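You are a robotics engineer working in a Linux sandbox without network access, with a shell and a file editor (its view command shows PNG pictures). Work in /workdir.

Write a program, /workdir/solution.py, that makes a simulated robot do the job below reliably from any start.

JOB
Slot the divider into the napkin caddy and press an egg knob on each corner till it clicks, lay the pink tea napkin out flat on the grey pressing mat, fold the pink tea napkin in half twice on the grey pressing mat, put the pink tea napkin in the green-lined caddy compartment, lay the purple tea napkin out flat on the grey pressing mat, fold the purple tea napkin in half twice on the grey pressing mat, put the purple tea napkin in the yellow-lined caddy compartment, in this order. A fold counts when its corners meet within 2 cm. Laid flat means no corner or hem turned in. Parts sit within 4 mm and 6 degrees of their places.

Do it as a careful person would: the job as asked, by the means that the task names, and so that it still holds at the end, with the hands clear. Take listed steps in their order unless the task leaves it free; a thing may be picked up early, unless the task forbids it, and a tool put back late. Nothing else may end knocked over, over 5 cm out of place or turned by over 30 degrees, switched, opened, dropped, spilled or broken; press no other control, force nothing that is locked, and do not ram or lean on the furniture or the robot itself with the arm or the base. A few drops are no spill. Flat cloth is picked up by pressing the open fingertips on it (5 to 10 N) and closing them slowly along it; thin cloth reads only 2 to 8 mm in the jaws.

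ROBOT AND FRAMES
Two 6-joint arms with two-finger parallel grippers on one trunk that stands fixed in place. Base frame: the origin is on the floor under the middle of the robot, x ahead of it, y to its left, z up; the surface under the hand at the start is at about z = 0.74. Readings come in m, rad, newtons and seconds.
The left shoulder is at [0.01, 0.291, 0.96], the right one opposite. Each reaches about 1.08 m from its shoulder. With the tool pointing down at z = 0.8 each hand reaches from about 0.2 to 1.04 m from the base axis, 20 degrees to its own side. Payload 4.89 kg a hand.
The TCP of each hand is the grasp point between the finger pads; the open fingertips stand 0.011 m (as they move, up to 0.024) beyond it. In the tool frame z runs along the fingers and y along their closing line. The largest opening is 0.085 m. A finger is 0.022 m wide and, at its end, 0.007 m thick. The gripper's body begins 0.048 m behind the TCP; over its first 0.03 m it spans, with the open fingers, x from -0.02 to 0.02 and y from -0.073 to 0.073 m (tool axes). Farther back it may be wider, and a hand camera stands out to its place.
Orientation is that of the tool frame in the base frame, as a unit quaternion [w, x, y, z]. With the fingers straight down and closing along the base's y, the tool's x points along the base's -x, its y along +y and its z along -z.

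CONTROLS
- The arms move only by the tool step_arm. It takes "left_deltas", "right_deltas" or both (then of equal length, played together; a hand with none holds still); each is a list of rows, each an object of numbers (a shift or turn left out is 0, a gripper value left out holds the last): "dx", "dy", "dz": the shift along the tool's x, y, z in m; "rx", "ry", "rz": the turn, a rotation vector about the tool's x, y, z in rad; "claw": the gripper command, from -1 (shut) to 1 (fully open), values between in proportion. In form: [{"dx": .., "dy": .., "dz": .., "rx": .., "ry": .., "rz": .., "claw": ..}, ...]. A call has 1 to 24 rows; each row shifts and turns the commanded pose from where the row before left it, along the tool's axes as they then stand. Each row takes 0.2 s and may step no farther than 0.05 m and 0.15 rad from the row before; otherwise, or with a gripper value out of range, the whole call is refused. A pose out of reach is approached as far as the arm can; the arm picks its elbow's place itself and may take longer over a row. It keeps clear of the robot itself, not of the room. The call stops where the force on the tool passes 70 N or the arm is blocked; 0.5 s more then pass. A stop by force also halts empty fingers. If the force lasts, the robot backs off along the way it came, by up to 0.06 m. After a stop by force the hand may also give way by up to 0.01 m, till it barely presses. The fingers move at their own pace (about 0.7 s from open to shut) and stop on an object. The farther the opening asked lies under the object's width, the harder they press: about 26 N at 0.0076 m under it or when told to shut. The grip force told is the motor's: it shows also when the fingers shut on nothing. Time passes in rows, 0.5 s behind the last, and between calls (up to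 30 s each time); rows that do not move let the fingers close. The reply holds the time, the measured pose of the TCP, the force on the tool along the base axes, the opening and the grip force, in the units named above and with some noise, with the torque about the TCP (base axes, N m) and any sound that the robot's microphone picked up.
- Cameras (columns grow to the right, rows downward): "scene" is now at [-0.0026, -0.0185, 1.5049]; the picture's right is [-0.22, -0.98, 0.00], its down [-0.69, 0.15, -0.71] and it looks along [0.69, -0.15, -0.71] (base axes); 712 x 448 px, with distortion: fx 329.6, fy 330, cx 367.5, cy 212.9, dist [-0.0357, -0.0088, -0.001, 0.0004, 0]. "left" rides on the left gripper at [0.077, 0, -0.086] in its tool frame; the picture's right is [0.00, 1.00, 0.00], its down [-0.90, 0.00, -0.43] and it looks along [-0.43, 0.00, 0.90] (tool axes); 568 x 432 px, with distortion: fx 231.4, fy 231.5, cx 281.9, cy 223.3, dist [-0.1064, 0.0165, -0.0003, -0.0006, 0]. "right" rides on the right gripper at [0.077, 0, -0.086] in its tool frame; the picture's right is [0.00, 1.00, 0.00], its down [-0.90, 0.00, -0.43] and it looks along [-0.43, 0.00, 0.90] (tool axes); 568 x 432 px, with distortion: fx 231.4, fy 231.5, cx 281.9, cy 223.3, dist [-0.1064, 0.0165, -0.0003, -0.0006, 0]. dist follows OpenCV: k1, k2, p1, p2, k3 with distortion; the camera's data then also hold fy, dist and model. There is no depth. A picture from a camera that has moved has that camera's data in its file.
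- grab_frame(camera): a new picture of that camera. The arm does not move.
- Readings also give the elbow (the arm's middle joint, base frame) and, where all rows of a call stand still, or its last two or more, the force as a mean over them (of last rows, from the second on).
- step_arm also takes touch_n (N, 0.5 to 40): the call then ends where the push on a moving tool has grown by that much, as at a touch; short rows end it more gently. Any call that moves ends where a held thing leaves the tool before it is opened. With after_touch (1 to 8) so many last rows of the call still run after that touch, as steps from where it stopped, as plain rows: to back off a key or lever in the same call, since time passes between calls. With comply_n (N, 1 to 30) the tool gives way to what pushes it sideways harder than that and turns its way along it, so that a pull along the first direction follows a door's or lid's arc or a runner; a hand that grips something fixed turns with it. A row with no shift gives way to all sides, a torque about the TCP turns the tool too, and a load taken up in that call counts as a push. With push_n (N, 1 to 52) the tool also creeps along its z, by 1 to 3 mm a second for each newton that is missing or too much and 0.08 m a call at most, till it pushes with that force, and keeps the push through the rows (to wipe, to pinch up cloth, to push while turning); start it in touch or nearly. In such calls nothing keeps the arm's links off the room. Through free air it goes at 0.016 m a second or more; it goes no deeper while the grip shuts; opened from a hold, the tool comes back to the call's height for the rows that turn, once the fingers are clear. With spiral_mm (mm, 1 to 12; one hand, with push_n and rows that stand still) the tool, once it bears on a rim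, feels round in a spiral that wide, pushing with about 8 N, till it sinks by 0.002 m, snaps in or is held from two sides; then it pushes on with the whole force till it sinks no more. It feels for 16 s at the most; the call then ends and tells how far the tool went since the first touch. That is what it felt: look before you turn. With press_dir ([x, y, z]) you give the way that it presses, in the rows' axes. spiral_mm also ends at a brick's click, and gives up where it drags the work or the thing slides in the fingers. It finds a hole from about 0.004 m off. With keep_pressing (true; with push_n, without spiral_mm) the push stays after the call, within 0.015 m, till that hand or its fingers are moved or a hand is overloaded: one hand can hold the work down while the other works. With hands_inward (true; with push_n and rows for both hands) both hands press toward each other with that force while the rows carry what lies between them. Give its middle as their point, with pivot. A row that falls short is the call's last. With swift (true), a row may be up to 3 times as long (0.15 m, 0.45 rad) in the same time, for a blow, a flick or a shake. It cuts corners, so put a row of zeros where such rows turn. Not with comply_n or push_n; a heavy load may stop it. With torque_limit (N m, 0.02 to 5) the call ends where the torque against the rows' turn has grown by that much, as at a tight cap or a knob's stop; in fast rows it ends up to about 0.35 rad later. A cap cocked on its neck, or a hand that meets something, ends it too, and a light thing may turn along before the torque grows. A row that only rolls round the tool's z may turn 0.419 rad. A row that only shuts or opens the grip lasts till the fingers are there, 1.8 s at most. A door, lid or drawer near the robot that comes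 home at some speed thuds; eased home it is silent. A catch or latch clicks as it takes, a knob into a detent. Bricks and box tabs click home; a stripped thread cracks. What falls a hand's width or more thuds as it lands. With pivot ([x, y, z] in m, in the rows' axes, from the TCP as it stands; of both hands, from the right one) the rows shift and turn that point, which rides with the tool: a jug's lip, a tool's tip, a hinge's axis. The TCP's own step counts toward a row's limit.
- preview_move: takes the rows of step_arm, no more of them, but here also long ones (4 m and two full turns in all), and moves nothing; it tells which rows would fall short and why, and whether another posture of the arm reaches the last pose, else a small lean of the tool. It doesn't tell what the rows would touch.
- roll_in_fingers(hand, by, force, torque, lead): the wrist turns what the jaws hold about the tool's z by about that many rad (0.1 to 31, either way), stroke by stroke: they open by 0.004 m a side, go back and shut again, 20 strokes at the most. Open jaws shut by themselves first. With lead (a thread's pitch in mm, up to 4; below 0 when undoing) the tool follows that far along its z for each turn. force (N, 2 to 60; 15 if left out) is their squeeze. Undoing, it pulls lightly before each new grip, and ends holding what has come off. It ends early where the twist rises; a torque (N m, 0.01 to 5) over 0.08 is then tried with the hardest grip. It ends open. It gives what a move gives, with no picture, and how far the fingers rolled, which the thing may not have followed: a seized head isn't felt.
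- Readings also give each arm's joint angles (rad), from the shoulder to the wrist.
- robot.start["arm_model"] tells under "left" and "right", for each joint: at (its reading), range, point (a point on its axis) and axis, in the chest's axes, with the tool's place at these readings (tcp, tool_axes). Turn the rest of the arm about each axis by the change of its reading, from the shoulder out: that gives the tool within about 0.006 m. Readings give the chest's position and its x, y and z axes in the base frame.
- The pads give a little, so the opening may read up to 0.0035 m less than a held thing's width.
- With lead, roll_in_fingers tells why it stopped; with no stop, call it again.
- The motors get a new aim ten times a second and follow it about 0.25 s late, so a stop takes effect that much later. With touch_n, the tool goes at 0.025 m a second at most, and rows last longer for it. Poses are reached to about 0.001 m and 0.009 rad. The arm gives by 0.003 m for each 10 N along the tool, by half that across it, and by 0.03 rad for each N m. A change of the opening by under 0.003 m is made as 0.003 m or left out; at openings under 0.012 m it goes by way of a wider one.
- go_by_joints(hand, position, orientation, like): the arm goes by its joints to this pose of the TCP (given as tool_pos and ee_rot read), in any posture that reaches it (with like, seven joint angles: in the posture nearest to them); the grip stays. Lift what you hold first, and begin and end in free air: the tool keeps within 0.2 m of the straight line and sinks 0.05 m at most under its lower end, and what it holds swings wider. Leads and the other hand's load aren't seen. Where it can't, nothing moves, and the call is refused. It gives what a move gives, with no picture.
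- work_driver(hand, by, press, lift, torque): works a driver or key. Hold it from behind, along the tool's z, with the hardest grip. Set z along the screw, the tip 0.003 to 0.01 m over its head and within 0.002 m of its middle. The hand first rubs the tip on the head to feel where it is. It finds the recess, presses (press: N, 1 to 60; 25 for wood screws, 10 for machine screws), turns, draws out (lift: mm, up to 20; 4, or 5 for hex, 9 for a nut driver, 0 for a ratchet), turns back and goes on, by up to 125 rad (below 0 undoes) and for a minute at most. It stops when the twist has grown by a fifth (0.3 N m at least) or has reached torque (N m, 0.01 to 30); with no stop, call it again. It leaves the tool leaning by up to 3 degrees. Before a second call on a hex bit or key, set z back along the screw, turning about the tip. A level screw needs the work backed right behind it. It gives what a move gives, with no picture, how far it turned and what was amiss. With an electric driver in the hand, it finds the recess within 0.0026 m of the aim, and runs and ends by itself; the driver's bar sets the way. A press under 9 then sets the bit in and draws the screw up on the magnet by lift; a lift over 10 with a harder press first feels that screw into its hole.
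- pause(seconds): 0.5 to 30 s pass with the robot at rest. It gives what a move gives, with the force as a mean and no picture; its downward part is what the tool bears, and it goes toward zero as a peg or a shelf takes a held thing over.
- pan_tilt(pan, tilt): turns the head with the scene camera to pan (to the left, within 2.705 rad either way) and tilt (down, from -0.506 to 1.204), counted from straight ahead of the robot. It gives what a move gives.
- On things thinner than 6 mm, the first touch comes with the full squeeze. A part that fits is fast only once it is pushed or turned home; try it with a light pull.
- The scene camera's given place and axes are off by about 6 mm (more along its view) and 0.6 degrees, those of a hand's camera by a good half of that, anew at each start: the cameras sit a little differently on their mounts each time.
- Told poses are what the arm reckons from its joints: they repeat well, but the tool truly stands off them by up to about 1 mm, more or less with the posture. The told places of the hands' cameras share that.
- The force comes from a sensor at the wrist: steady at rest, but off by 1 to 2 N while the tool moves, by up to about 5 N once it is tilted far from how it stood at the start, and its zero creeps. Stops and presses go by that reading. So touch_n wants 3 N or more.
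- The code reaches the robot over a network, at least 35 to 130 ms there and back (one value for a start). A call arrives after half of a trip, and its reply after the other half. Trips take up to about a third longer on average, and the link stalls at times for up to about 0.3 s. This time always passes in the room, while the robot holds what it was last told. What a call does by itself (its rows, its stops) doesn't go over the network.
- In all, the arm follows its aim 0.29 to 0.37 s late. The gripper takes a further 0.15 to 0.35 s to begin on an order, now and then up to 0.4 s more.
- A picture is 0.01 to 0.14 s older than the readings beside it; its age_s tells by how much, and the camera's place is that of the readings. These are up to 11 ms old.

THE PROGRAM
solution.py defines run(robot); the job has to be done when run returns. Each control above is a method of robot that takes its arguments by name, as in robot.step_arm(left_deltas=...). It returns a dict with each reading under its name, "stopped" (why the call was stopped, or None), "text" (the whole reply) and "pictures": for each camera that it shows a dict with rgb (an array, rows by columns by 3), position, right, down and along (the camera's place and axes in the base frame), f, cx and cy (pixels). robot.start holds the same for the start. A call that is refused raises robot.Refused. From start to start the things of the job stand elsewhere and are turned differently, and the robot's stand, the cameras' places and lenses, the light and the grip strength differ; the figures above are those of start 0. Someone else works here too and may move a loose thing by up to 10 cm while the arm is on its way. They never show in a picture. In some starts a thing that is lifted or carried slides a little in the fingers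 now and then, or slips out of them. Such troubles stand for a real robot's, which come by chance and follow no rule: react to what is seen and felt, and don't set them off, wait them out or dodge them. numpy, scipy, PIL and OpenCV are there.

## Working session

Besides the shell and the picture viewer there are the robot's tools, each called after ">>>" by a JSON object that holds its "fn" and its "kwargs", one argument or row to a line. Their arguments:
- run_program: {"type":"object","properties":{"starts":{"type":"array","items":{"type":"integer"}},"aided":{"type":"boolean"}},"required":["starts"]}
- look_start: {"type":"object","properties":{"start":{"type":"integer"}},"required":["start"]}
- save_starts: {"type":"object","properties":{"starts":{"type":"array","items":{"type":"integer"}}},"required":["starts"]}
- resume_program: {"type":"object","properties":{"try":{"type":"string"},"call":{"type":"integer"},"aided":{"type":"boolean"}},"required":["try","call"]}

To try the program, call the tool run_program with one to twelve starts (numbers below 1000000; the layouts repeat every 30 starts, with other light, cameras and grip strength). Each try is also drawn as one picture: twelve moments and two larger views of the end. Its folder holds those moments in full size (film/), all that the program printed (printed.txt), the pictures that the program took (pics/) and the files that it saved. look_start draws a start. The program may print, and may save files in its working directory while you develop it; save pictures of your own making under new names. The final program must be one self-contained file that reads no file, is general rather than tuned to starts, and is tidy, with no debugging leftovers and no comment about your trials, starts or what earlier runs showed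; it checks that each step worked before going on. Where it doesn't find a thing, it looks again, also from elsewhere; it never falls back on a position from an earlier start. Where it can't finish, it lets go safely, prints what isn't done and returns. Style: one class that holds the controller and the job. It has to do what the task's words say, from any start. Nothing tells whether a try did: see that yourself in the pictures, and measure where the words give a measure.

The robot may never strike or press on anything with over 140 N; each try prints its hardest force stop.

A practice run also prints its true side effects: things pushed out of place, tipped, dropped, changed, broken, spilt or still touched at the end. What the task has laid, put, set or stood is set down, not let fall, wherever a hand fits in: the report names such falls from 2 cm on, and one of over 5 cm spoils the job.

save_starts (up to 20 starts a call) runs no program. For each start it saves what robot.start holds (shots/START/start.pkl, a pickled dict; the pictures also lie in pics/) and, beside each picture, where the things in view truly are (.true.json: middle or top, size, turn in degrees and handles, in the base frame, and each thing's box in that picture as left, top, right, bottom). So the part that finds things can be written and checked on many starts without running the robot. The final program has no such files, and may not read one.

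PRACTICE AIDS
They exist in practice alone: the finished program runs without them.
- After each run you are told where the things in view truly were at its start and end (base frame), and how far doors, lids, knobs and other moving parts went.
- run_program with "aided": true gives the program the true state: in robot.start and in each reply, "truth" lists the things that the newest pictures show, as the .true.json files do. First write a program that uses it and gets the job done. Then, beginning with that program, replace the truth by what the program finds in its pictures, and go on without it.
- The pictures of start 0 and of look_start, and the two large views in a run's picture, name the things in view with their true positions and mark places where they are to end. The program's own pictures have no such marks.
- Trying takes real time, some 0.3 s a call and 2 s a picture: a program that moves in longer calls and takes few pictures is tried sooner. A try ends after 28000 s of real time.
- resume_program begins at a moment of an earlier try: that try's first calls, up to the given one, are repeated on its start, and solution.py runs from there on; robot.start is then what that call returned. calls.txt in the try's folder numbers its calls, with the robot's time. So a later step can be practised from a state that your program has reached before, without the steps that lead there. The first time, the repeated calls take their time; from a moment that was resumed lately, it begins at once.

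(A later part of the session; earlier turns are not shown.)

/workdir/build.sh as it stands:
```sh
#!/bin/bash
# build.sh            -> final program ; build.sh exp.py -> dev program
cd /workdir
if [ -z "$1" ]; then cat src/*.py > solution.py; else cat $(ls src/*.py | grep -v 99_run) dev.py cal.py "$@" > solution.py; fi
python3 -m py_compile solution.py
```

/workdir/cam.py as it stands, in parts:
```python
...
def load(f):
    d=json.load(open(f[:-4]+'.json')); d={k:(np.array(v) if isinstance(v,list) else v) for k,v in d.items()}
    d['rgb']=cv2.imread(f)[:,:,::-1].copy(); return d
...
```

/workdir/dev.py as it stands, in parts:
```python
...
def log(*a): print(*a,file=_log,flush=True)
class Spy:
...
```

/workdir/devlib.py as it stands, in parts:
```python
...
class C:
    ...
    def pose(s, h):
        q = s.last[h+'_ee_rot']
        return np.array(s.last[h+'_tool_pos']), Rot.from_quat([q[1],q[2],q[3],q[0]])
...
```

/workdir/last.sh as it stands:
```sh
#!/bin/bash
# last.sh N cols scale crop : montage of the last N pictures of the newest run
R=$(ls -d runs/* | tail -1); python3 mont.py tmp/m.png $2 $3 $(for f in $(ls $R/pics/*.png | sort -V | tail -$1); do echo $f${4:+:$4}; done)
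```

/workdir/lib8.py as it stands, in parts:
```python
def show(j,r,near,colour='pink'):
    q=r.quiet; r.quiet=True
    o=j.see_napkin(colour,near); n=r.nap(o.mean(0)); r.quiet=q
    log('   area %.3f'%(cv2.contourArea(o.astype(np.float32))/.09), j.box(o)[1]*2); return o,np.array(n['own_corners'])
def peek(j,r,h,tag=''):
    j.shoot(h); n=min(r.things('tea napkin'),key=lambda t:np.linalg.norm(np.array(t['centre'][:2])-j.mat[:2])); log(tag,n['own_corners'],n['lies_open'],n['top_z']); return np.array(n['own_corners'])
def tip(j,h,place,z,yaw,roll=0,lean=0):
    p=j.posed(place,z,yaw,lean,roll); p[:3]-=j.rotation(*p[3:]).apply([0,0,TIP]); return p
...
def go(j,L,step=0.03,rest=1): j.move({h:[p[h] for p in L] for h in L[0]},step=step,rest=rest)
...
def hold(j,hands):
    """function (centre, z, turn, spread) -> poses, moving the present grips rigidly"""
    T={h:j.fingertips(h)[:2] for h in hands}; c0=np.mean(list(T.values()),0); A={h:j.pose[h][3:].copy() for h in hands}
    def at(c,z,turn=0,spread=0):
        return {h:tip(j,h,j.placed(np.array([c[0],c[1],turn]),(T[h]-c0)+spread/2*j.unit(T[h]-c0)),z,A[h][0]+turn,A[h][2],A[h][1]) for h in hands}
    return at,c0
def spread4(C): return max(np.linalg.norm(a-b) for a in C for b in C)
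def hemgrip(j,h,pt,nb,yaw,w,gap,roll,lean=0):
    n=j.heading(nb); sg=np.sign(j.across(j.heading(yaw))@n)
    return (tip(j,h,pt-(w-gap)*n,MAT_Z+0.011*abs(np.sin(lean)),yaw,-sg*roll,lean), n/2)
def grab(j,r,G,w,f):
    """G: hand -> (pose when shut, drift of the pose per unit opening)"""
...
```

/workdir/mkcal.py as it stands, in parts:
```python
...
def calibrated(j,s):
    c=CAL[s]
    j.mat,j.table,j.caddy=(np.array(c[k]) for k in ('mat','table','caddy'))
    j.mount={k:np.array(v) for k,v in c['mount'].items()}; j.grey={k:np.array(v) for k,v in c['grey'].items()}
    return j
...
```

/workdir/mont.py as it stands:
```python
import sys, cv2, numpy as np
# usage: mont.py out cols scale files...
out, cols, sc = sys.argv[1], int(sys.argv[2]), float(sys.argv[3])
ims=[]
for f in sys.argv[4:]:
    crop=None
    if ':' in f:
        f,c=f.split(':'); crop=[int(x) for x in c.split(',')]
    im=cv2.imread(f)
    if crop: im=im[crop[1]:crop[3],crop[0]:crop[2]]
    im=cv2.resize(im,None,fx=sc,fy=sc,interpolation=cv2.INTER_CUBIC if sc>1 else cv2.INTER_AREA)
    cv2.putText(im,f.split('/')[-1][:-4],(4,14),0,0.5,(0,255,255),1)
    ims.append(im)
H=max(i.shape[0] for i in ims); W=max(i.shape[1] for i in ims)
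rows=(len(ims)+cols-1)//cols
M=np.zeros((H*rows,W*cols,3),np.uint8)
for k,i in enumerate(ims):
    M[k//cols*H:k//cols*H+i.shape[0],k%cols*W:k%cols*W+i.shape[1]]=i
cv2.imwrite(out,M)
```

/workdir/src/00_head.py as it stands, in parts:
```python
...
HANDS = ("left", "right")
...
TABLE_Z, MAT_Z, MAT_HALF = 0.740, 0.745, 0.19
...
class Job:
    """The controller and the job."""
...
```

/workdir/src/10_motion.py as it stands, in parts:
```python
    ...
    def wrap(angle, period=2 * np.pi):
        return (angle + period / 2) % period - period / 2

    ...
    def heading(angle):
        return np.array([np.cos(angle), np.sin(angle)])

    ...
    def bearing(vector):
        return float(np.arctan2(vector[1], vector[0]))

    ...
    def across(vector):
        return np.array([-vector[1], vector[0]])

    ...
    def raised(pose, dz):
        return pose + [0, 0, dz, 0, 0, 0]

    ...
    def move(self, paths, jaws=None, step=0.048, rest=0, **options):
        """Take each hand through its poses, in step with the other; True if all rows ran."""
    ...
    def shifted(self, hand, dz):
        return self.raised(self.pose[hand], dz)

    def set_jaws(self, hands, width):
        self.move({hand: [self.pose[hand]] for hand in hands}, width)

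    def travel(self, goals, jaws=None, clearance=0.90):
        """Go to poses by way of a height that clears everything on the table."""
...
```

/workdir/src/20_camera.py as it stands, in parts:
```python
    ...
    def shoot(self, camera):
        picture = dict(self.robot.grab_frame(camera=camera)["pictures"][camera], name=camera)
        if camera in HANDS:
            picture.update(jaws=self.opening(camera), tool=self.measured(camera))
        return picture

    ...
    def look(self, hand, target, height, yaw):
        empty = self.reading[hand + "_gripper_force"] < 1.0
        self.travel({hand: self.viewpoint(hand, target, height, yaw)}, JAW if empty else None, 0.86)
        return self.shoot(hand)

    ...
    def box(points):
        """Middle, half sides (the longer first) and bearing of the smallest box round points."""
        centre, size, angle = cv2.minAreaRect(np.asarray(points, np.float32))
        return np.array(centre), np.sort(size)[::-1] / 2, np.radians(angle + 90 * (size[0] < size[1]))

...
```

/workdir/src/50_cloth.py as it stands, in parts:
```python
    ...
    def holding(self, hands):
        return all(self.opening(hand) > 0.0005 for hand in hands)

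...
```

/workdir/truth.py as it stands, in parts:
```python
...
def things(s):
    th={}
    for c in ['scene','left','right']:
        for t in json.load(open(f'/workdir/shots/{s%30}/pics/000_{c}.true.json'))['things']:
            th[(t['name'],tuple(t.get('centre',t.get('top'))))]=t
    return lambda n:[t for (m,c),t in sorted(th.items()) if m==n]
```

```bash
cd /workdir; cat e12.py e13.py; cat truth.py; python3 - <<'E'
from truth import things
import numpy as np
for s in range(30):
    T=things(s)
    m=[t for t in T if 'mat' in t['name']][0]; c=m['centre']
    n=[t for t in T if t['name']=='tea napkin']
    cad=[t for t in T if 'caddy' in t['name']][0]
    print(s, np.round(c[:2],2), 'L %.2f R %.2f'%(np.hypot(c[0]-.06,c[1]-.42),np.hypot(c[0]-.06,c[1]+.42)), [(np.round(t['centre'][:2],2).tolist(),t['lies_open'], round(np.hypot(t['centre'][0]-.06,t['centre'][1]-.42),2)) for t in n], np.round(cad['centre'][:2],2))
E
```

```text
def run(robot):
    r=Spy(robot); j=calibrated(Job(r),7); m=j.mat
    o,C=show(j,r,m[:2]); c,half,b=j.box(o); long=j.heading(j.wrap(b,np.pi)%np.pi); n=-j.across(long); nb=j.bearing(n); log(c,half,long,n)
    mid=o[np.abs((o-c)@long)<0.02]; far=c+((mid-c)@n).max()*n; near=c+((mid-c)@n).min()*n
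    # left ploughs the hems, right pinches the fold; the lay goes toward -long
    ok=grab(j,r,{'left':hemgrip(j,'left',far+0.011*long,nb,nb-np.pi/2,0.03,0.006,0.09),'right':(tip(j,'right',near+0.016*n,MAT_Z+0.0027,nb,0,0.25),np.zeros(2))},0.03,8)
    peek(j,r,'left','ploughed'); peek(j,r,'right','pinched')
    if not ok: return
    at,c0=hold(j,HANDS)
    go(j,[at(c0,0.93)]); go(j,[at(c0,0.93,0,0.003)],rest=3); j.shoot('scene'); peek(j,r,'left','hung')
    t=np.pi/2; d=np.array([1.,0])
    go(j,[at(m[:2]-0.12*d,0.92,t,0.003),at(m[:2]+0.04*d,0.775,t,0.003),at(m[:2]+0.075*d,0.756,t,0.003)],0.025); peek(j,r,'left','down')
    j.set_jaws(HANDS,0.014); j.move({h:[j.shifted(h,0.04)] for h in HANDS},step=0.02); j.set_jaws(HANDS,0.06); peek(j,r,'left','free'); peek(j,r,'right','free')
    o,C=show(j,r,m[:2]); log('spread',spread4(C))
def run(robot):
    r=Spy(robot); j=calibrated(Job(r),7); m=j.mat; h='right'
    pt=np.array([.65,-.208]); nb=-np.pi/2; yaw=0.0
    deep(j,r,h,pt,nb,yaw,0.044,0.005,0.002,8,shots=True); peek(j,r,h,'gripped')
    P=lambda y,z,x=m[0],yw=0: {h:tip(j,h,(x,m[1]+y),z,yw)}
    go(j,[P(-0.05,0.86),P(0,1.04),P(-0.16,1.04)],0.03,3); j.shoot('scene'); peek(j,r,h,'hung')
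    go(j,[P(0.06,0.875)],0.02,3); j.shoot('scene'); C=peek(j,r,h,'half')
    low=C[C[:,2]<0.8]; e=low[:,1].mean(); log(low)
    go(j,[P(e-m[1]+0.032,0.757,low[:,0].mean()-0.073)],0.015,3); peek(j,r,h,'down')
    j.set_jaws([h],0.016); j.move({h:[j.shifted(h,0.04)]},step=0.02); j.set_jaws([h],0.07); peek(j,r,h,'free')
    o,C=show(j,r,m[:2]); log('spread',spread4(C))
import json, numpy as np
def things(s):
    th={}
    for c in ['scene','left','right']:
        for t in json.load(open(f'/workdir/shots/{s%30}/pics/000_{c}.true.json'))['things']:
            th[(t['name'],tuple(t.get('centre',t.get('top'))))]=t
    return lambda n:[t for (m,c),t in sorted(th.items()) if m==n]Traceback (most recent call last):
  File "<stdin>", line 5, in <module>
TypeError: 'function' object is not iterable
```

```bash
cd /workdir; python3 - <<'E'
from truth import things
import numpy as np, json
print({t['name'] for t in json.load(open('shots/0/pics/000_scene.true.json'))['things']})
print([t for t in json.load(open('shots/0/pics/000_scene.true.json'))['things'] if 'napkin' in t['name']])
for s in range(30):
    T=things(s)
    c=T('pressing mat')[0]['centre']
    n=T('tea napkin')
    cad=T('napkin caddy')[0]
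    print(s, np.round(c[:2],2), 'L %.2f R %.2f'%(np.hypot(c[0]-.06,c[1]-.42),np.hypot(c[0]-.06,c[1]+.42)), [(np.round(t['centre'][:2],2).tolist(),t['lies_open'], round(np.hypot(t['centre'][0]-.06,t['centre'][1]-.42),2)) for t in n], np.round(cad['centre'][:2],2))
E
```

```text
{'caddy divider', 'tea napkin', 'egg knob', 'napkin caddy', 'grey pressing mat', 'green-lined caddy compartment', 'yellow-lined caddy compartment'}
[{'name': 'napkin caddy', 'centre': [0.802, -0.688, 0.76], 'size': [0.196, 0.412, 0.04], 'yaw': 112.0, 'tilt': 0, 'foot_top_z': [0.74, 0.78], 'box': [440, 137, 568, 224]}, {'name': 'tea napkin', 'centre': [0.609, 0.068, 0.763], 'corners': [[0.644, 0.151, 0.741], [0.544, 0.09, 0.759], [0.604, -0.032, 0.742], [0.65, -0.004, 0.751]], 'top_z': 0.807, 'own_corners': [[0.644, 0.151, 0.741], [0.631, 0.048, 0.741], [0.604, -0.032, 0.742], [0.643, 0.07, 0.794]], 'lies_open': 0.17, 'box': [263, 234, 326, 274]}, {'name': 'tea napkin', 'centre': [0.905, 0.035, 0.754], 'corners': [[0.802, 0.122, 0.749], [0.829, 0.036, 0.742], [0.999, -0.071, 0.748], [1.006, 0.062, 0.741]], 'top_z': 0.792, 'own_corners': [[0.802, 0.122, 0.749], [0.829, 0.036, 0.742], [1.003, -0.017, 0.741], [0.987, 0.09, 0.741]], 'lies_open': 0.31, 'box': [271, 164, 323, 212]}]Traceback (most recent call last):
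  File "<stdin>", line 7, in <module>
IndexError: list index out of range
```

View /workdir/start0/pics/000_scene.png

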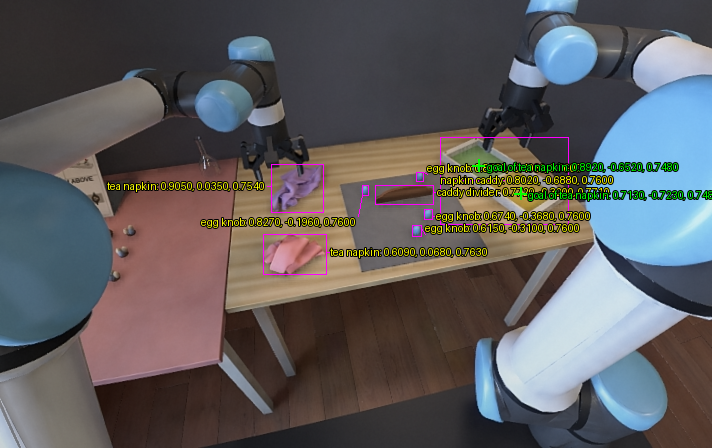

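```bash
cd /workdir; python3 - <<'E'
from truth import things
import numpy as np, json
for s in range(30):
    T=things(s)
    c=T('grey pressing mat')[0]['centre']
    n=T('tea napkin')
    cad=T('napkin caddy')
    print(s, np.round(c[:2],2), 'L %.2f R %.2f'%(np.hypot(c[0]-.06,c[1]-.42),np.hypot(c[0]-.06,c[1]+.42)), [(np.round(t['centre'][:2],2).tolist(),t['lies_open'], round(float(np.hypot(t['centre'][0]-.06,t['centre'][1]-.42)),2)) for t in n], cad and (np.round(cad[0]['centre'][:2],2).tolist(), cad[0]['yaw']))
E
cat > e14.py <<'E'
def run(robot):
    r=Spy(robot); j=calibrated(Job(r),7); m=j.mat
    o,C=show(j,r,m[:2]); c,half,b=j.box(o); long=j.heading(j.wrap(b,np.pi)%np.pi); n=-j.across(long); nb=j.bearing(n); log(c,half,long,n)
    def far(s):
        mid=o[np.abs((o-c)@long-s)<0.012]; return c+s*long+((mid-c)@n).max()*n
    for s,w,f,rl,rr in ((0.115,0.034,16,0.045,0.065),):
        G={'left':hemgrip(j,'left',far(s),nb,nb-np.pi/2,w,0.005,rl),'right':hemgrip(j,'right',far(-s),nb,nb+np.pi/2,w,0.005,rr)}
        grab(j,r,G,w,f); peek(j,r,'left','got'); peek(j,r,'right','got')
        at,c0=hold(j,HANDS); go(j,[at(c0-0.02*n,0.83)],0.02,3); peek(j,r,'left','up'); peek(j,r,'right','up')
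        go(j,[at(c0,0.755)],0.02); j.set_jaws(HANDS,0.016); j.move({h:[j.shifted(h,0.04)] for h in HANDS},step=0.02)
    o,C=show(j,r,m[:2])
    for s,w,f,rl in ((0.0,0.028,16,0.05),):
        G={'left':hemgrip(j,'left',far(s),nb,nb-np.pi/2,w,0.005,rl)}
        grab(j,r,G,w,f); peek(j,r,'left','got')
        at,c0=hold(j,['left']); go(j,[at(c0-0.02*n,0.83)],0.02,3); peek(j,r,'left','up'); j.look('right',c0,0.25,-np.pi/2+0.3) if 0 else None
E
./build.sh lib8.py e14.py
```

```text
Traceback (most recent call last):
  File "<stdin>", line 5, in <module>
KeyError: 'centre'
```

>>> {"fn": "resume_program", "kwargs": {
  "try": "028_start7",
  "call": 219,
  "aided": true
}}

```text
start 7: the program ran to its end; ended at 400 s after 23 calls; force stops 0; side effects: none; picture: runs/032_start7/film.png
truly, at the start (base frame, m): napkin caddy middle [0.704, -0.407, 0.76], turned 103.0 degrees; caddy divider middle [0.697, -0.124, 0.771], turned -79.0 degrees; egg knob middle [0.781, -0.016, 0.76], turned -84.0 degrees; egg knob middle [0.523, 0.014, 0.76], turned 85.0 degrees; egg knob middle [0.519, -0.042, 0.76], turned 164.0 degrees; egg knob middle [0.612, -0.158, 0.76], turned -159.0 degrees; tea napkin middle [0.534, 0.286, 0.762], its own corners [[0.551, 0.381, 0.741], [0.557, 0.276, 0.74], [0.502, 0.181, 0.741], [0.556, 0.292, 0.795]], 18% lying open; grey pressing mat top [0.653, -0.058, 0.745], turned -90.0 degrees; green-lined caddy compartment top [0.798, -0.385, 0.748], turned 103.0 degrees; tea napkin middle [0.823, 0.264, 0.755], its own corners [[0.704, 0.305, 0.751], [0.734, 0.247, 0.747], [0.946, 0.23, 0.741], [0.855, 0.38, 0.744]], 30% lying open; yellow-lined caddy compartment top [0.611, -0.429, 0.748], turned 103.0 degrees
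truly, at the end (base frame, m): napkin caddy middle [0.705, -0.407, 0.76], turned 103.0 degrees; caddy divider middle [0.705, -0.408, 0.778], turned -77.0 degrees; egg knob middle [0.915, -0.444, 0.788], turned 43.0 degrees; egg knob middle [0.876, -0.281, 0.788], turned 142.0 degrees; egg knob middle [0.495, -0.37, 0.788], turned 170.0 degrees; tea napkin middle [0.66, -0.058, 0.749], its own corners [[0.74, -0.198, 0.759], [0.73, -0.182, 0.751], [0.717, 0.089, 0.748], [0.724, 0.083, 0.756]], 48% lying open; grey pressing mat top [0.653, -0.058, 0.745], turned -90.0 degrees; green-lined caddy compartment top [0.798, -0.385, 0.748], turned 103.0 degrees; tea napkin middle [0.823, 0.264, 0.755], its own corners [[0.704, 0.305, 0.751], [0.734, 0.247, 0.747], [0.946, 0.23, 0.741], [0.855, 0.38, 0.744]], 30% lying open; yellow-lined caddy compartment top [0.611, -0.429, 0.748], turned 103.0 degrees
```

```bash
cd /workdir; cat runs/032_start7/log.txt | cut -c1-220; ./last.sh 9 3 0.8
```

```text
   TRUE nap [0.651, -0.055, 0.748] [[0.724, -0.207, 0.748], [0.721, -0.193, 0.746], [0.707, 0.102, 0.748], [0.719, 0.083, 0.76]] 0.5 0.761
   area 0.511 [0.3153 0.1539]
[ 0.6524 -0.0527] [0.1577 0.077 ] [0.013  0.9999] [ 0.9999 -0.013 ]
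  . t=371.5/5 n16 l 0.7153 0.0629 0.7999 f+0.2-0.3+0.6 o33.9 g0 r 0.7170 -0.1682 0.7996 f-0.3+0.5+0.2 o33.9 g0  
  . t=372.6/7 n2 l 0.7156 0.0630 0.7706 f+0.0-0.2+0.9 o33.9 g0 r 0.7172 -0.1682 0.7702 f+0.4+0.1+0.9 o33.9 g0  
  . t=373.9/11 n3 l 0.7163 0.0629 0.7687 f-2.7+3.9+15.9 o35.3 g3 r 0.7186 -0.1678 0.7692 f+0.4-1.3+16.5 o35.3 g3 {'push_n': 16} 
  . t=376.2/18 n3 l 0.7076 0.0626 0.7702 f-0.7+1.5+18.1 o17.1 g2 r 0.7099 -0.1680 0.7705 f-0.3-2.0+17.8 o15.0 g1 {'push_n': 16} 
  . t=377.9/23 n5 l 0.7006 0.0624 0.7704 f+2.0+1.2+15.0 o3.5 g5 r 0.7034 -0.1675 0.7707 f+6.2+1.5+14.5 o2.1 g30 {'push_n': 16} 
  . t=379.6/29 n2 l 0.6984 0.0622 0.7733 f+0.3+0.0+0.2 o1.8 g30 r 0.7003 -0.1678 0.7732 f+0.1+0.5+0.7 o2.1 g30  
got [[0.706, -0.204, 0.774], [0.707, -0.189, 0.759], [0.706, 0.102, 0.749], [0.698, 0.083, 0.763]] 0.46 0.774
got [[0.706, -0.204, 0.774], [0.707, -0.189, 0.759], [0.706, 0.102, 0.749], [0.698, 0.083, 0.763]] 0.46 0.774
  . t=382.0/37 n8 l 0.6794 0.0634 0.8549 f+0.3-0.6-0.3 o1.8 g29 r 0.6802 -0.1674 0.8551 f+0.5+0.2-0.2 o2.1 g29  
up [[0.681, -0.206, 0.853], [0.686, -0.189, 0.842], [0.72, 0.083, 0.746], [0.679, 0.084, 0.845]] 0.38 0.853
up [[0.681, -0.206, 0.853], [0.686, -0.189, 0.842], [0.72, 0.083, 0.746], [0.679, 0.084, 0.845]] 0.38 0.853
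  . t=383.8/46 n5 l 0.6986 0.0625 0.7797 f+0.0-1.6+0.7 o1.8 g30 r 0.6999 -0.1676 0.7799 f+0.1+0.4+1.1 o2.1 g29  
  . t=385.3/50 n1 l 0.6986 0.0625 0.7797 f+0.0-0.7+0.5 o15.7 g0 r 0.6999 -0.1676 0.7798 f-0.2-0.2+0.8 o16.1 g0  
  . t=386.4/53 n2 l 0.6980 0.0627 0.8196 f+0.3+0.0+0.2 o15.7 g0 r 0.6995 -0.1676 0.8199 f-0.3+0.1-0.2 o16.1 g0  
   TRUE nap [0.66, -0.058, 0.749] [[0.74, -0.198, 0.759], [0.73, -0.182, 0.751], [0.717, 0.089, 0.748], [0.724, 0.083, 0.756]] 0.48 0.766
   area 0.494 [0.3074 0.1533]
  . t=397.8/61 n18 l 0.6741 0.0736 0.8743 f-0.2-0.2+0.2 o27.6 g0  ['left hand out of reach, approached as far as the arm can: row 13 (row 13: the arm would meet the other arm; short by 0.0']
blocked
got [[0.74, -0.198, 0.759], [0.73, -0.182, 0.751], [0.717, 0.089, 0.748], [0.724, 0.083, 0.756]] 0.48 0.766
  . t=399.6/63 n5 l 0.6544 0.0739 0.8543 f+0.3+0.1+0.5 o27.6 g0  
up [[0.74, -0.198, 0.759], [0.73, -0.182, 0.751], [0.717, 0.089, 0.748], [0.724, 0.083, 0.756]] 0.48 0.766
```

View /workdir/tmp/m.png

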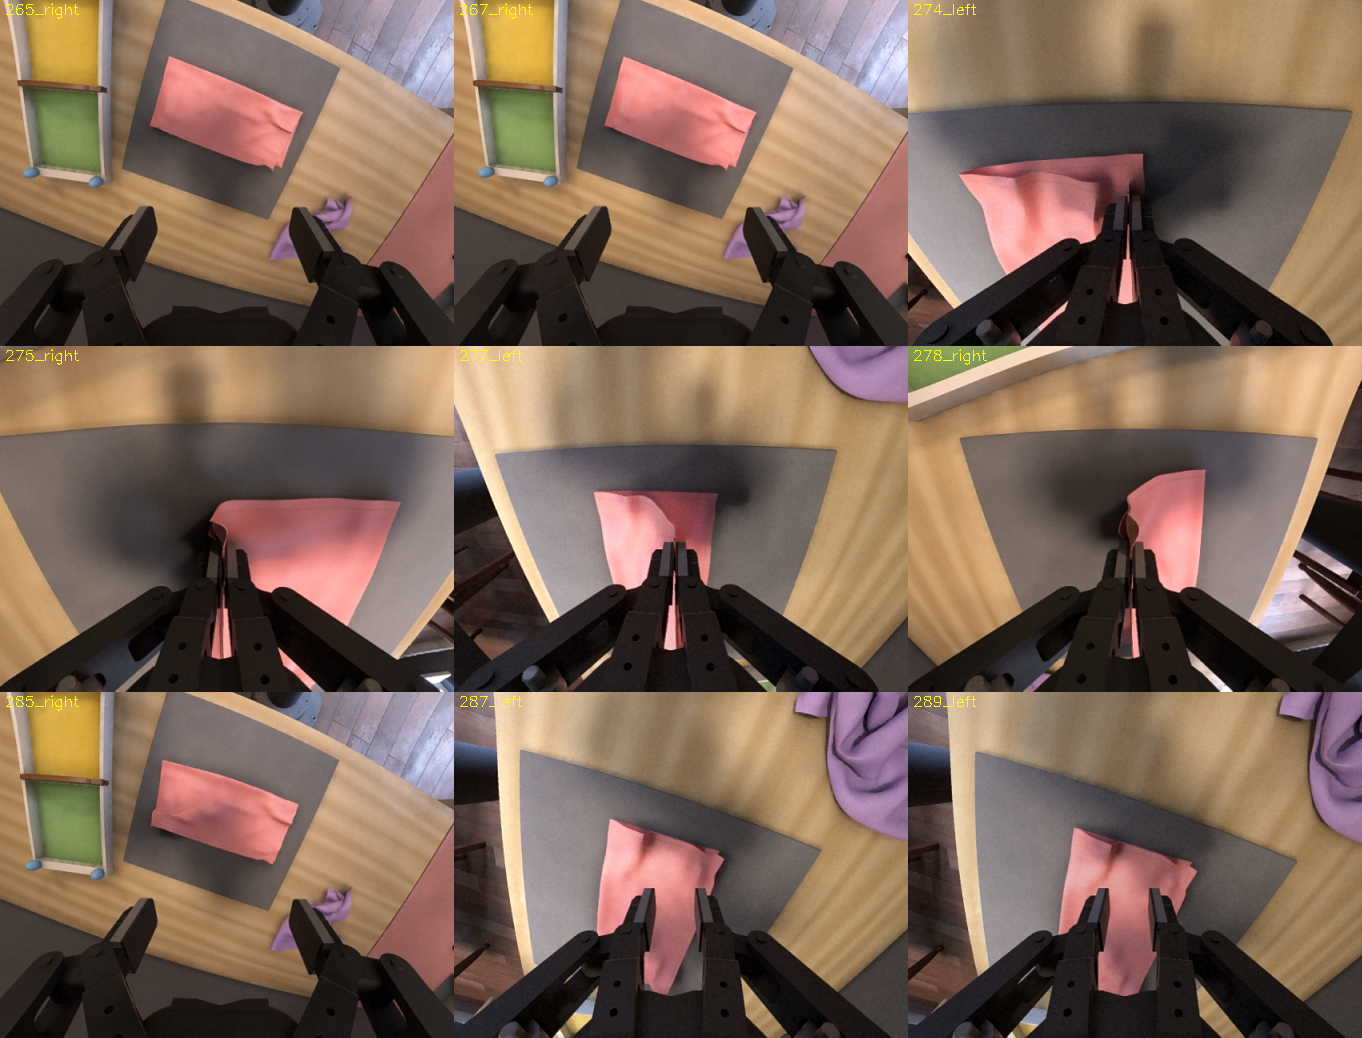

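```bash
cd /workdir; python3 - <<'E'
from truth import things
import numpy as np, json
for s in range(30):
    T=things(s)
    c=T('grey pressing mat')[0]['top']
    n=T('tea napkin')
    cad=T('napkin caddy')
    print(s, np.round(c[:2],2), 'L %.2f R %.2f'%(np.hypot(c[0]-.06,c[1]-.42),np.hypot(c[0]-.06,c[1]+.42)), [(np.round(t['centre'][:2],2).tolist(),t['lies_open'], round(float(np.hypot(t['centre'][0]-.06,t['centre'][1]-.42)),2)) for t in n], cad and (np.round(cad[0]['centre'][:2],2).tolist(), cad[0]['yaw']), [np.round(t['top'][:2],2).tolist() for t in T('green-lined caddy compartment')])
E
```

```text
0 [ 0.7  -0.31] L 0.97 R 0.65 [([0.61, 0.07], 0.17, 0.65), ([0.9, 0.04], 0.31, 0.93)] ([0.8, -0.69], 112.0) [[0.89, -0.65]]
1 [ 0.55 -0.06] L 0.69 R 0.61 [([0.47, 0.32], 0.18, 0.42), ([0.73, 0.24], 0.23, 0.69)] ([0.74, -0.41], 103.0) [[0.83, -0.39]]
2 [ 0.6  -0.01] L 0.69 R 0.68 [([0.49, 0.34], 0.2, 0.44), ([0.79, 0.33], 0.19, 0.73)] ([0.7, -0.34], -97.0) [[0.61, -0.32]]
3 [ 0.55 -0.11] L 0.72 R 0.58 [([0.47, 0.24], 0.17, 0.45), ([0.71, 0.16], 0.29, 0.7)] ([0.64, -0.49], -108.0) [[0.55, -0.46]]
4 [ 0.55 -0.11] L 0.72 R 0.58 [([0.45, 0.26], 0.19, 0.43), ([0.7, 0.17], 0.25, 0.69)] ([0.67, -0.43], -91.0) [[0.58, -0.43]]
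5 [ 0.6  -0.06] L 0.72 R 0.65 [([0.48, 0.28], 0.26, 0.44), ([0.75, 0.24], 0.32, 0.72)] ([0.63, -0.41], -102.0) [[0.53, -0.39]]
6 [ 0.65 -0.11] L 0.79 R 0.67 [([0.54, 0.22], 0.18, 0.52), ([0.86, 0.22], 0.21, 0.82)] ([0.74, -0.45], -95.0) [[0.64, -0.44]]
7 [ 0.65 -0.06] L 0.76 R 0.69 [([0.53, 0.29], 0.18, 0.49), ([0.82, 0.26], 0.3, 0.78)] ([0.7, -0.41], 103.0) [[0.8, -0.38]]
8 [ 0.75 -0.01] L 0.81 R 0.81 [([0.63, 0.34], 0.19, 0.58), ([0.9, 0.34], 0.28, 0.84)] ([0.84, -0.4], 92.0) [[0.94, -0.4]]
9 [ 0.7  -0.06] L 0.80 R 0.74 [([0.58, 0.29], 0.19, 0.53), ([0.83, 0.29], 0.19, 0.79)] ([0.81, -0.44], -99.0) [[0.71, -0.42]]
10 [ 0.7  -0.06] L 0.80 R 0.74 [([0.6, 0.3], 0.18, 0.55), ([0.86, 0.26], 0.31, 0.82)] ([0.77, -0.39], -99.0) [[0.67, -0.37]]
11 [ 0.6  -0.01] L 0.69 R 0.68 [([0.51, 0.33], 0.19, 0.46), ([0.78, 0.37], 0.3, 0.72)] ([0.66, -0.36], -95.0) [[0.57, -0.35]]
12 [0.65 0.04] L 0.70 R 0.75 [([0.58, 0.36], 0.17, 0.53), ([0.8, 0.34], 0.22, 0.75)] ([0.68, -0.35], -66.0) [[0.59, -0.39]]
13 [ 0.75 -0.16] L 0.90 R 0.74 [([0.62, 0.2], 0.21, 0.6), ([0.9, 0.16], 0.29, 0.88)] ([0.9, -0.46], -81.0) [[0.8, -0.48]]
14 [0.7  0.04] L 0.75 R 0.79 [([0.57, 0.35], 0.2, 0.52), ([0.86, 0.37], 0.32, 0.8)] ([0.79, -0.36], -108.0) [[0.7, -0.33]]
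15 [ 0.65 -0.11] L 0.79 R 0.67 [([0.59, 0.21], 0.28, 0.57), ([0.83, 0.26], 0.29, 0.79)] ([0.69, -0.43], -85.0) [[0.6, -0.44]]
16 [ 0.6  -0.16] L 0.79 R 0.60 [([0.51, 0.17], 0.21, 0.52), ([0.76, 0.16], 0.28, 0.75)] ([0.64, -0.54], 82.0) [[0.73, -0.55]]
17 [ 0.55 -0.01] L 0.65 R 0.64 [([0.43, 0.31], 0.27, 0.39), ([0.7, 0.36], 0.3, 0.65)] ([0.57, -0.32], -94.0) [[0.47, -0.32]]
18 [ 0.55 -0.16] L 0.76 R 0.56 [([0.44, 0.18], 0.2, 0.45), ([0.69, 0.09], 0.33, 0.71)] ([0.6, -0.49], 78.0) [[0.7, -0.51]]
19 [ 0.65 -0.01] L 0.73 R 0.72 [([0.56, 0.33], 0.18, 0.51), ([0.81, 0.29], 0.26, 0.76)] ([0.77, -0.38], 92.0) [[0.86, -0.38]]
20 [ 0.6  -0.11] L 0.76 R 0.63 [([0.49, 0.24], 0.2, 0.47), ([0.69, 0.25], 0.21, 0.65)] ([0.65, -0.51], -87.0) [[0.55, -0.52]]
21 [ 0.6  -0.11] L 0.76 R 0.63 [([0.52, 0.22], 0.2, 0.5), ([0.77, 0.16], 0.32, 0.76)] ([0.64, -0.49], -113.0) [[0.55, -0.46]]
22 [ 0.65 -0.11] L 0.79 R 0.67 [([0.57, 0.22], 0.18, 0.54), ([0.8, 0.19], 0.26, 0.78)] ([0.72, -0.5], 104.0) [[0.81, -0.47]]
23 [ 0.55 -0.06] L 0.69 R 0.61 [([0.41, 0.29], 0.25, 0.38), ([0.64, 0.32], 0.32, 0.59)] ([0.6, -0.44], -66.0) [[0.52, -0.48]]
24 [ 0.65 -0.16] L 0.83 R 0.65 [([0.54, 0.21], 0.18, 0.52), ([0.8, 0.15], 0.29, 0.79)] ([0.77, -0.55], 92.0) [[0.86, -0.55]]
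25 [ 0.6  -0.16] L 0.79 R 0.60 [([0.49, 0.19], 0.19, 0.49), ([0.8, 0.16], 0.24, 0.79)] ([0.65, -0.56], 92.0) [[0.74, -0.55]]
26 [ 0.55 -0.01] L 0.65 R 0.64 [([0.46, 0.32], 0.19, 0.41), ([0.74, 0.3], 0.2, 0.7)] ([0.62, -0.43], -91.0) [[0.53, -0.42]]
27 [0.65 0.04] L 0.70 R 0.75 [([0.52, 0.39], 0.18, 0.46), ([0.8, 0.39], 0.26, 0.74)] ([0.76, -0.3], 94.0) [[0.85, -0.29]]
28 [ 0.75 -0.11] L 0.87 R 0.76 [([0.65, 0.24], 0.18, 0.62), ([0.89, 0.15], 0.29, 0.88)] ([0.85, -0.48], -68.0) [[0.76, -0.51]]
29 [ 0.6  -0.01] L 0.69 R 0.68 [([0.49, 0.37], 0.17, 0.43), ([0.77, 0.33], 0.25, 0.71)] ([0.72, -0.39], -111.0) [[0.63, -0.36]]
```

```bash
cd /workdir; cat e10.py; cat cal.py | head -20; cat > e15.py <<'E'
def grab2(j,r,G,w,f,steps=(0.66,0.33,0)):
    def at(h,width): p=G[h][0].copy(); p[:2]+=G[h][1]*width; return p
    if not j.travel({h:j.raised(at(h,w),0.03) for h in G},w,0.82): log('blocked'); return False
    j.move({h:[j.raised(at(h,w),0.001)] for h in G},step=0.015)
    j.move({h:[j.pose[h]] for h in G},rest=2,push_n=f); log('M',[j.reading[h+'_moment'] for h in G])
    for s in steps:
        Q={h:at(h,w*s) for h in G}
        for h in G: Q[h][2]=j.pose[h][2]
        j.move({h:[Q[h]] for h in G},w*s,rest=1 if s else 3,push_n=f); log('M',[j.reading[h+'_moment'] for h in G])
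    j.move({h:[j.raised(at(h,0),0.012)] for h in G},step=0.01)
    return j.holding(G)
def run(robot):
    r=Spy(robot); j=calibrated(Job(r),7); m=j.mat
    o,C=show(j,r,m[:2]); c,half,b=j.box(o); long=j.heading(j.wrap(b,np.pi)%np.pi); n=-j.across(long); nb=j.bearing(n); log(c,half,long,n)
    c=c-0.004*long
    mid=o[np.abs((o-c)@long)<0.02]; far=c+((mid-c)@n).max()*n; near=c+((mid-c)@n).min()*n
    ok=grab2(j,r,{'left':hemgrip(j,'left',far,nb,nb-np.pi/2,0.04,0.004,0.06),'right':(tip(j,'right',near+0.014*n,MAT_Z+0.004,nb,0,0.35),np.zeros(2))},0.04,16)
    peek(j,r,'left','ploughed'); peek(j,r,'right','pinched')
    if not ok: return
    at,c0=hold(j,HANDS)
    go(j,[at(c0,0.92)]); go(j,[at(c0,0.92,0,0.004)],rest=3); j.shoot('scene'); peek(j,r,'left','hung')
    t=0; d=np.array([0.,-1])
    go(j,[at(c0-0.10*d,0.915,t,0.004),at(c0+0.04*d,0.775,t,0.004),at(c0+0.075*d,0.756,t,0.004)],0.025); peek(j,r,'left','down')
    j.set_jaws(HANDS,0.014); j.move({h:[j.shifted(h,0.04)] for h in HANDS},step=0.02); j.set_jaws(HANDS,0.06); peek(j,r,'left','free'); peek(j,r,'right','free')
    o,C=show(j,r,m[:2]); log('spread',spread4(C))
E
./build.sh lib8.py e15.py
```

```text
def run(robot):
    r=Spy(robot); j=calibrated(Job(r),7); m=j.mat
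    N=np.array([[.528,.093],[.538,-.204]]); u=j.unit(N[0]-N[1]); line=j.bearing(u); nb=line+np.pi/2
    Y={'left':-np.pi/2,'right':np.pi/2}
    T=plough2(j,r,{'left':(N[0]-0.04*u,nb,line-np.pi/2+Y['left']),'right':(N[1]+0.055*u,nb,line-np.pi/2+Y['right'])})
    w=np.linalg.norm(T['left']-T['right']); peek(j,r,'left','pinched')
    if not j.holding(HANDS): return
    L=np.pi/2
    go(j,[pair(j,m[:2]+[-0.05,0],0.87,L,w,Y),pair(j,m[:2]+[0.05,0],1.04,L,w,Y),pair(j,m[:2]+[0.16,0],1.045,L,w,Y)],0.04)
    w=taut(j,m[:2]+[0.16,0],1.045,L,w,Y,w+0.012); j.shoot('scene')
    go(j,[pair(j,m[:2]+[-0.06,0],0.80,L,w,Y),pair(j,m[:2]+[-0.13,0],0.756,L,w,Y)],0.025)
    peek(j,r,'left','down')
    j.set_jaws(HANDS,0.05)
    j.move({h:[j.shifted(h,0.04)] for h in HANDS},step=0.02); peek(j,r,'left','free'); peek(j,r,'right','free')
    o,C=show(j,r,m[:2]); midfold(j,r,C,m)
CAL={7: {'mat': [0.6530049715528541, -0.057406982176180066, -0.0026841793129621723], 'table': [[0.40513256192207336, 0.4717038571834564], [0.41348496079444885, -0.6809312701225281], [1.107506513595581, -0.6759021282196045], [1.0991541147232056, 0.4767330288887024]], 'caddy': [0.7046112100323852, -0.40693086584778104, 0.22828477558718882], 'mount': {'scene': [-0.004251605796085337, -0.007203695822637044, 0.005314558698838561, 0.005236782305878348, 0.011551761984909108, -0.013657497035944093], 'left': [0.0033544328449401453, 0.002385045476990825, -0.0007225677313585302, 0.0023720868645312363, -0.0020798586016756685, -0.003608421295084473], 'right': [0.0019034917568444395, 0.003480463771203856, 0.00473934385754194, 0.0018381465108865036, 0.0008841955947604983, 0.0035109276153128415]}, 'grey': {'scene': [0.056456565856933594, 0.15369701385498047], 'left': [0.05908918380737305, 0.03698563575744629], 'right': [0.057704925537109375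, 0.1313638687133789]}}, 13: {'mat': [0.7527936487930557, -0.1582329087929334, -0.0020919052118840895], 'table': [[0.5260000228881836, -0.7480000257492065], [1.2100000381469727, -0.7480000257492065], [1.2100000381469727, 0.3999999761581421], [0.5260000228881836, 0.3999999761581421]], 'caddy': [0.8942524872809291, -0.46517913774625236, -2.9839158843683133], 'mount': {'scene': [-0.0009947125382675443, 0.007583349851579515, -0.004676387376875192, -0.0015262549419842008, -0.005631980852613109, -0.012201197511535672], 'left': [-0.001200641764753573, 0.0006069022840287865, 0.007434596331019827, -0.0041738584972179004, -0.00505909744442489, -0.0008280846717041543], 'right': [0.0009889539750944402, 0.002081375591890173, -0.0018364012371460047, 0.0011303722074437444, -0.0034159205677666703, -0.0016193311817441363]}, 'grey': {'scene': [0.06233787536621094, 0.15778255462646484], 'left': [0.05752277374267578, 0.09660792350769043], 'right': [0.09230279922485352, 0.18780207633972168]}}, 28: {'mat': [0.7523368183033905, -0.1068078252257131, 0.001276587730877494], 'table': [[0.5219999551773071, 0.4239997863769531], [0.5219999551773071, -0.7079999446868896], [1.1899999380111694, -0.7079999446868896], [1.1899999380111694, 0.4239997863769531]], 'caddy': [0.850139397735433, -0.4740791945919543, -2.7622799853868827], 'mount': {'scene': [-0.0011393312418977813, 0.007018397791082833, -0.012169140210252526, -0.002112323979594024, 0.007416469472745592, -0.0012400536944930508], 'left': [0.0005077412427971289, 0.0029668649284366635, -0.004263504648588017, -0.001370586792803101, 0.003672773159394772, 0.0008737084059836081], 'right': [0.0003161073959339844, 0.0010231730926139172, -0.006578649122176576, -0.0027506814975691444, 0.0008416132744320706, 0.006511224756409434]}, 'grey': {'scene': [0.08059310913085938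, 0.18865346908569336], 'left': [0.07525920867919922, 0.09308147430419922], 'right': [0.07764434814453125, 0.1490020751953125]}}}
def calibrated(j,s):
    c=CAL[s]
    j.mat,j.table,j.caddy=(np.array(c[k]) for k in ('mat','table','caddy'))
    j.mount={k:np.array(v) for k,v in c['mount'].items()}; j.grey={k:np.array(v) for k,v in c['grey'].items()}
    return j
```

>>> {"fn": "resume_program", "kwargs": {
  "try": "028_start7",
  "call": 219,
  "aided": true
}}

```text
start 7: the program ran to its end; ended at 400 s after 25 calls; force stops 0; side effects: none; picture: runs/033_start7/film.png
truly, at the start (base frame, m): napkin caddy middle [0.704, -0.407, 0.76], turned 103.0 degrees; caddy divider middle [0.697, -0.124, 0.771], turned -79.0 degrees; egg knob middle [0.781, -0.016, 0.76], turned -84.0 degrees; egg knob middle [0.523, 0.014, 0.76], turned 85.0 degrees; egg knob middle [0.519, -0.042, 0.76], turned 164.0 degrees; egg knob middle [0.612, -0.158, 0.76], turned -159.0 degrees; tea napkin middle [0.534, 0.286, 0.762], its own corners [[0.551, 0.381, 0.741], [0.557, 0.276, 0.74], [0.502, 0.181, 0.741], [0.556, 0.292, 0.795]], 18% lying open; grey pressing mat top [0.653, -0.058, 0.745], turned -90.0 degrees; green-lined caddy compartment top [0.798, -0.385, 0.748], turned 103.0 degrees; tea napkin middle [0.823, 0.264, 0.755], its own corners [[0.704, 0.305, 0.751], [0.734, 0.247, 0.747], [0.946, 0.23, 0.741], [0.855, 0.38, 0.744]], 30% lying open; yellow-lined caddy compartment top [0.611, -0.429, 0.748], turned 103.0 degrees
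truly, at the end (base frame, m): napkin caddy middle [0.705, -0.407, 0.76], turned 103.0 degrees; caddy divider middle [0.705, -0.408, 0.778], turned -77.0 degrees; egg knob middle [0.915, -0.444, 0.788], turned 43.0 degrees; egg knob middle [0.876, -0.281, 0.788], turned 142.0 degrees; egg knob middle [0.495, -0.37, 0.788], turned 170.0 degrees; tea napkin middle [0.634, -0.067, 0.756], its own corners [[0.736, -0.065, 0.746], [0.631, -0.011, 0.746], [0.639, 0.037, 0.746], [0.721, -0.013, 0.758]], 28% lying open; grey pressing mat top [0.653, -0.058, 0.745], turned -90.0 degrees; green-lined caddy compartment top [0.798, -0.385, 0.748], turned 103.0 degrees; tea napkin middle [0.823, 0.264, 0.755], its own corners [[0.704, 0.305, 0.751], [0.734, 0.247, 0.747], [0.946, 0.23, 0.741], [0.855, 0.38, 0.744]], 30% lying open; yellow-lined caddy compartment top [0.611, -0.429, 0.748], turned 103.0 degrees
```

```bash
cd /workdir; cat runs/033_start7/log.txt | cut -c1-250; ./last.sh 9 3 0.8
```

```text
   TRUE nap [0.651, -0.055, 0.748] [[0.724, -0.207, 0.748], [0.721, -0.193, 0.746], [0.707, 0.102, 0.748], [0.719, 0.083, 0.76]] 0.5 0.761
   area 0.511 [0.3153 0.1539]
[ 0.6524 -0.0527] [0.1577 0.077 ] [0.013  0.9999] [ 0.9999 -0.013 ]
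  . t=371.9/6 n18 l 0.7164 -0.0562 0.7999 f+0.5-0.4+0.1 o39.9 g0 r 0.5812 -0.0557 0.8019 f+0.4-0.3+1.3 o39.9 g0  
  . t=373.0/8 n2 l 0.7169 -0.0569 0.7707 f+0.3-0.1+0.5 o39.9 g0 r 0.5814 -0.0553 0.7731 f+0.1-0.4+0.8 o39.9 g0  
  . t=374.2/13 n3 l 0.7185 -0.0569 0.7679 f+1.9+0.3+15.4 o41.6 g4 r 0.5832 -0.0552 0.7709 f-5.0-0.9+16.3 o40.9 g2 {'push_n': 16} 
M [[0.09, -0.26, 0.01], [-0.18, 0.18, -0.05]]
  . t=376.1/22 n2 l 0.7120 -0.0567 0.7694 f+2.6+0.3+16.0 o27.6 g4 r 0.5847 -0.0563 0.7725 f-2.4-5.8+18.6 o24.8 g5 {'push_n': 16} 
M [[0.05, -0.11, -0.01], [-0.24, 0.13, 0.03]]
  . t=377.8/30 n2 l 0.7048 -0.0567 0.7699 f+1.2+0.2+18.2 o14.0 g3 r 0.5843 -0.0558 0.7723 f+1.2-2.1+10.7 o13.3 g1 {'push_n': 16} 
M [[0.03, 0.27, 0.05], [-0.04, 0.05, 0.0]]
  . t=379.9/38 n4 l 0.6985 -0.0570 0.7702 f+3.5-0.3+16.4 o2.1 g9 r 0.5844 -0.0555 0.7719 f-2.3-3.3+16.9 o3.2 g5 {'push_n': 16} 
M [[-0.06, 0.11, 0.05], [0.09, 0.11, 0.03]]
  . t=381.0/43 n2 l 0.6963 -0.0563 0.7723 f+0.6-0.4-0.3 o1.8 g8 r 0.5843 -0.0553 0.7756 f+0.5-0.2+0.0 o2.8 g4  
ploughed [[0.717, -0.199, 0.748], [0.715, -0.188, 0.746], [0.709, 0.088, 0.748], [0.717, 0.069, 0.758]] 0.44 0.774
pinched [[0.717, -0.199, 0.748], [0.715, -0.188, 0.746], [0.709, 0.088, 0.748], [0.717, 0.069, 0.758]] 0.44 0.774
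  . t=383.2/55 n7 l 0.6961 -0.0566 0.9443 f+0.2-0.9-0.2 o1.8 g8 r 0.5835 -0.0557 0.9423 f+0.3-0.5+0.3 o2.8 g4  
  . t=384.7/63 n4 l 0.6980 -0.0566 0.9441 f+0.2-0.2-0.4 o1.8 g8 r 0.5813 -0.0557 0.9431 f+0.5+0.0+0.4 o2.8 g4  
hung [[0.735, -0.1, 0.811], [0.654, -0.081, 0.746], [0.665, -0.037, 0.746], [0.724, -0.003, 0.843]] 0.13 0.942
  . t=388.7/87 n16 l 0.6980 -0.1309 0.7811 f+0.1+0.2+0.2 o1.8 g8 r 0.5828 -0.1301 0.7786 f+0.1-0.3+1.5 o2.8 g4  
down [[0.736, -0.065, 0.746], [0.631, -0.011, 0.746], [0.639, 0.035, 0.747], [0.72, -0.013, 0.758]] 0.27 0.784
  . t=390.0/92 n1 l 0.6980 -0.1319 0.7809 f+0.2+0.2-0.2 o13.6 g0 r 0.5828 -0.1301 0.7786 f+0.1-0.4+0.4 o13.6 g0  
  . t=391.1/94 n2 l 0.6981 -0.1310 0.8209 f+0.1-0.1+0.0 o13.6 g0 r 0.5822 -0.1306 0.8184 f+0.9-0.9+0.3 o13.6 g0  
  . t=392.8/96 n1 l 0.6981 -0.1312 0.8212 f+0.4-0.2-0.2 o60.5 g0 r 0.5821 -0.1304 0.8186 f+0.4-1.6+0.8 o60.5 g0  
free [[0.736, -0.065, 0.746], [0.631, -0.011, 0.746], [0.639, 0.037, 0.746], [0.721, -0.013, 0.758]] 0.28 0.786
free [[0.736, -0.065, 0.746], [0.631, -0.011, 0.746], [0.639, 0.037, 0.746], [0.721, -0.013, 0.758]] 0.28 0.786
   TRUE nap [0.634, -0.067, 0.756] [[0.736, -0.065, 0.746], [0.631, -0.011, 0.746], [0.639, 0.037, 0.746], [0.721, -0.013, 0.758]] 0.28 0.786
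   area 0.286 [0.2101 0.1763]
spread 0.14075865870347015
```

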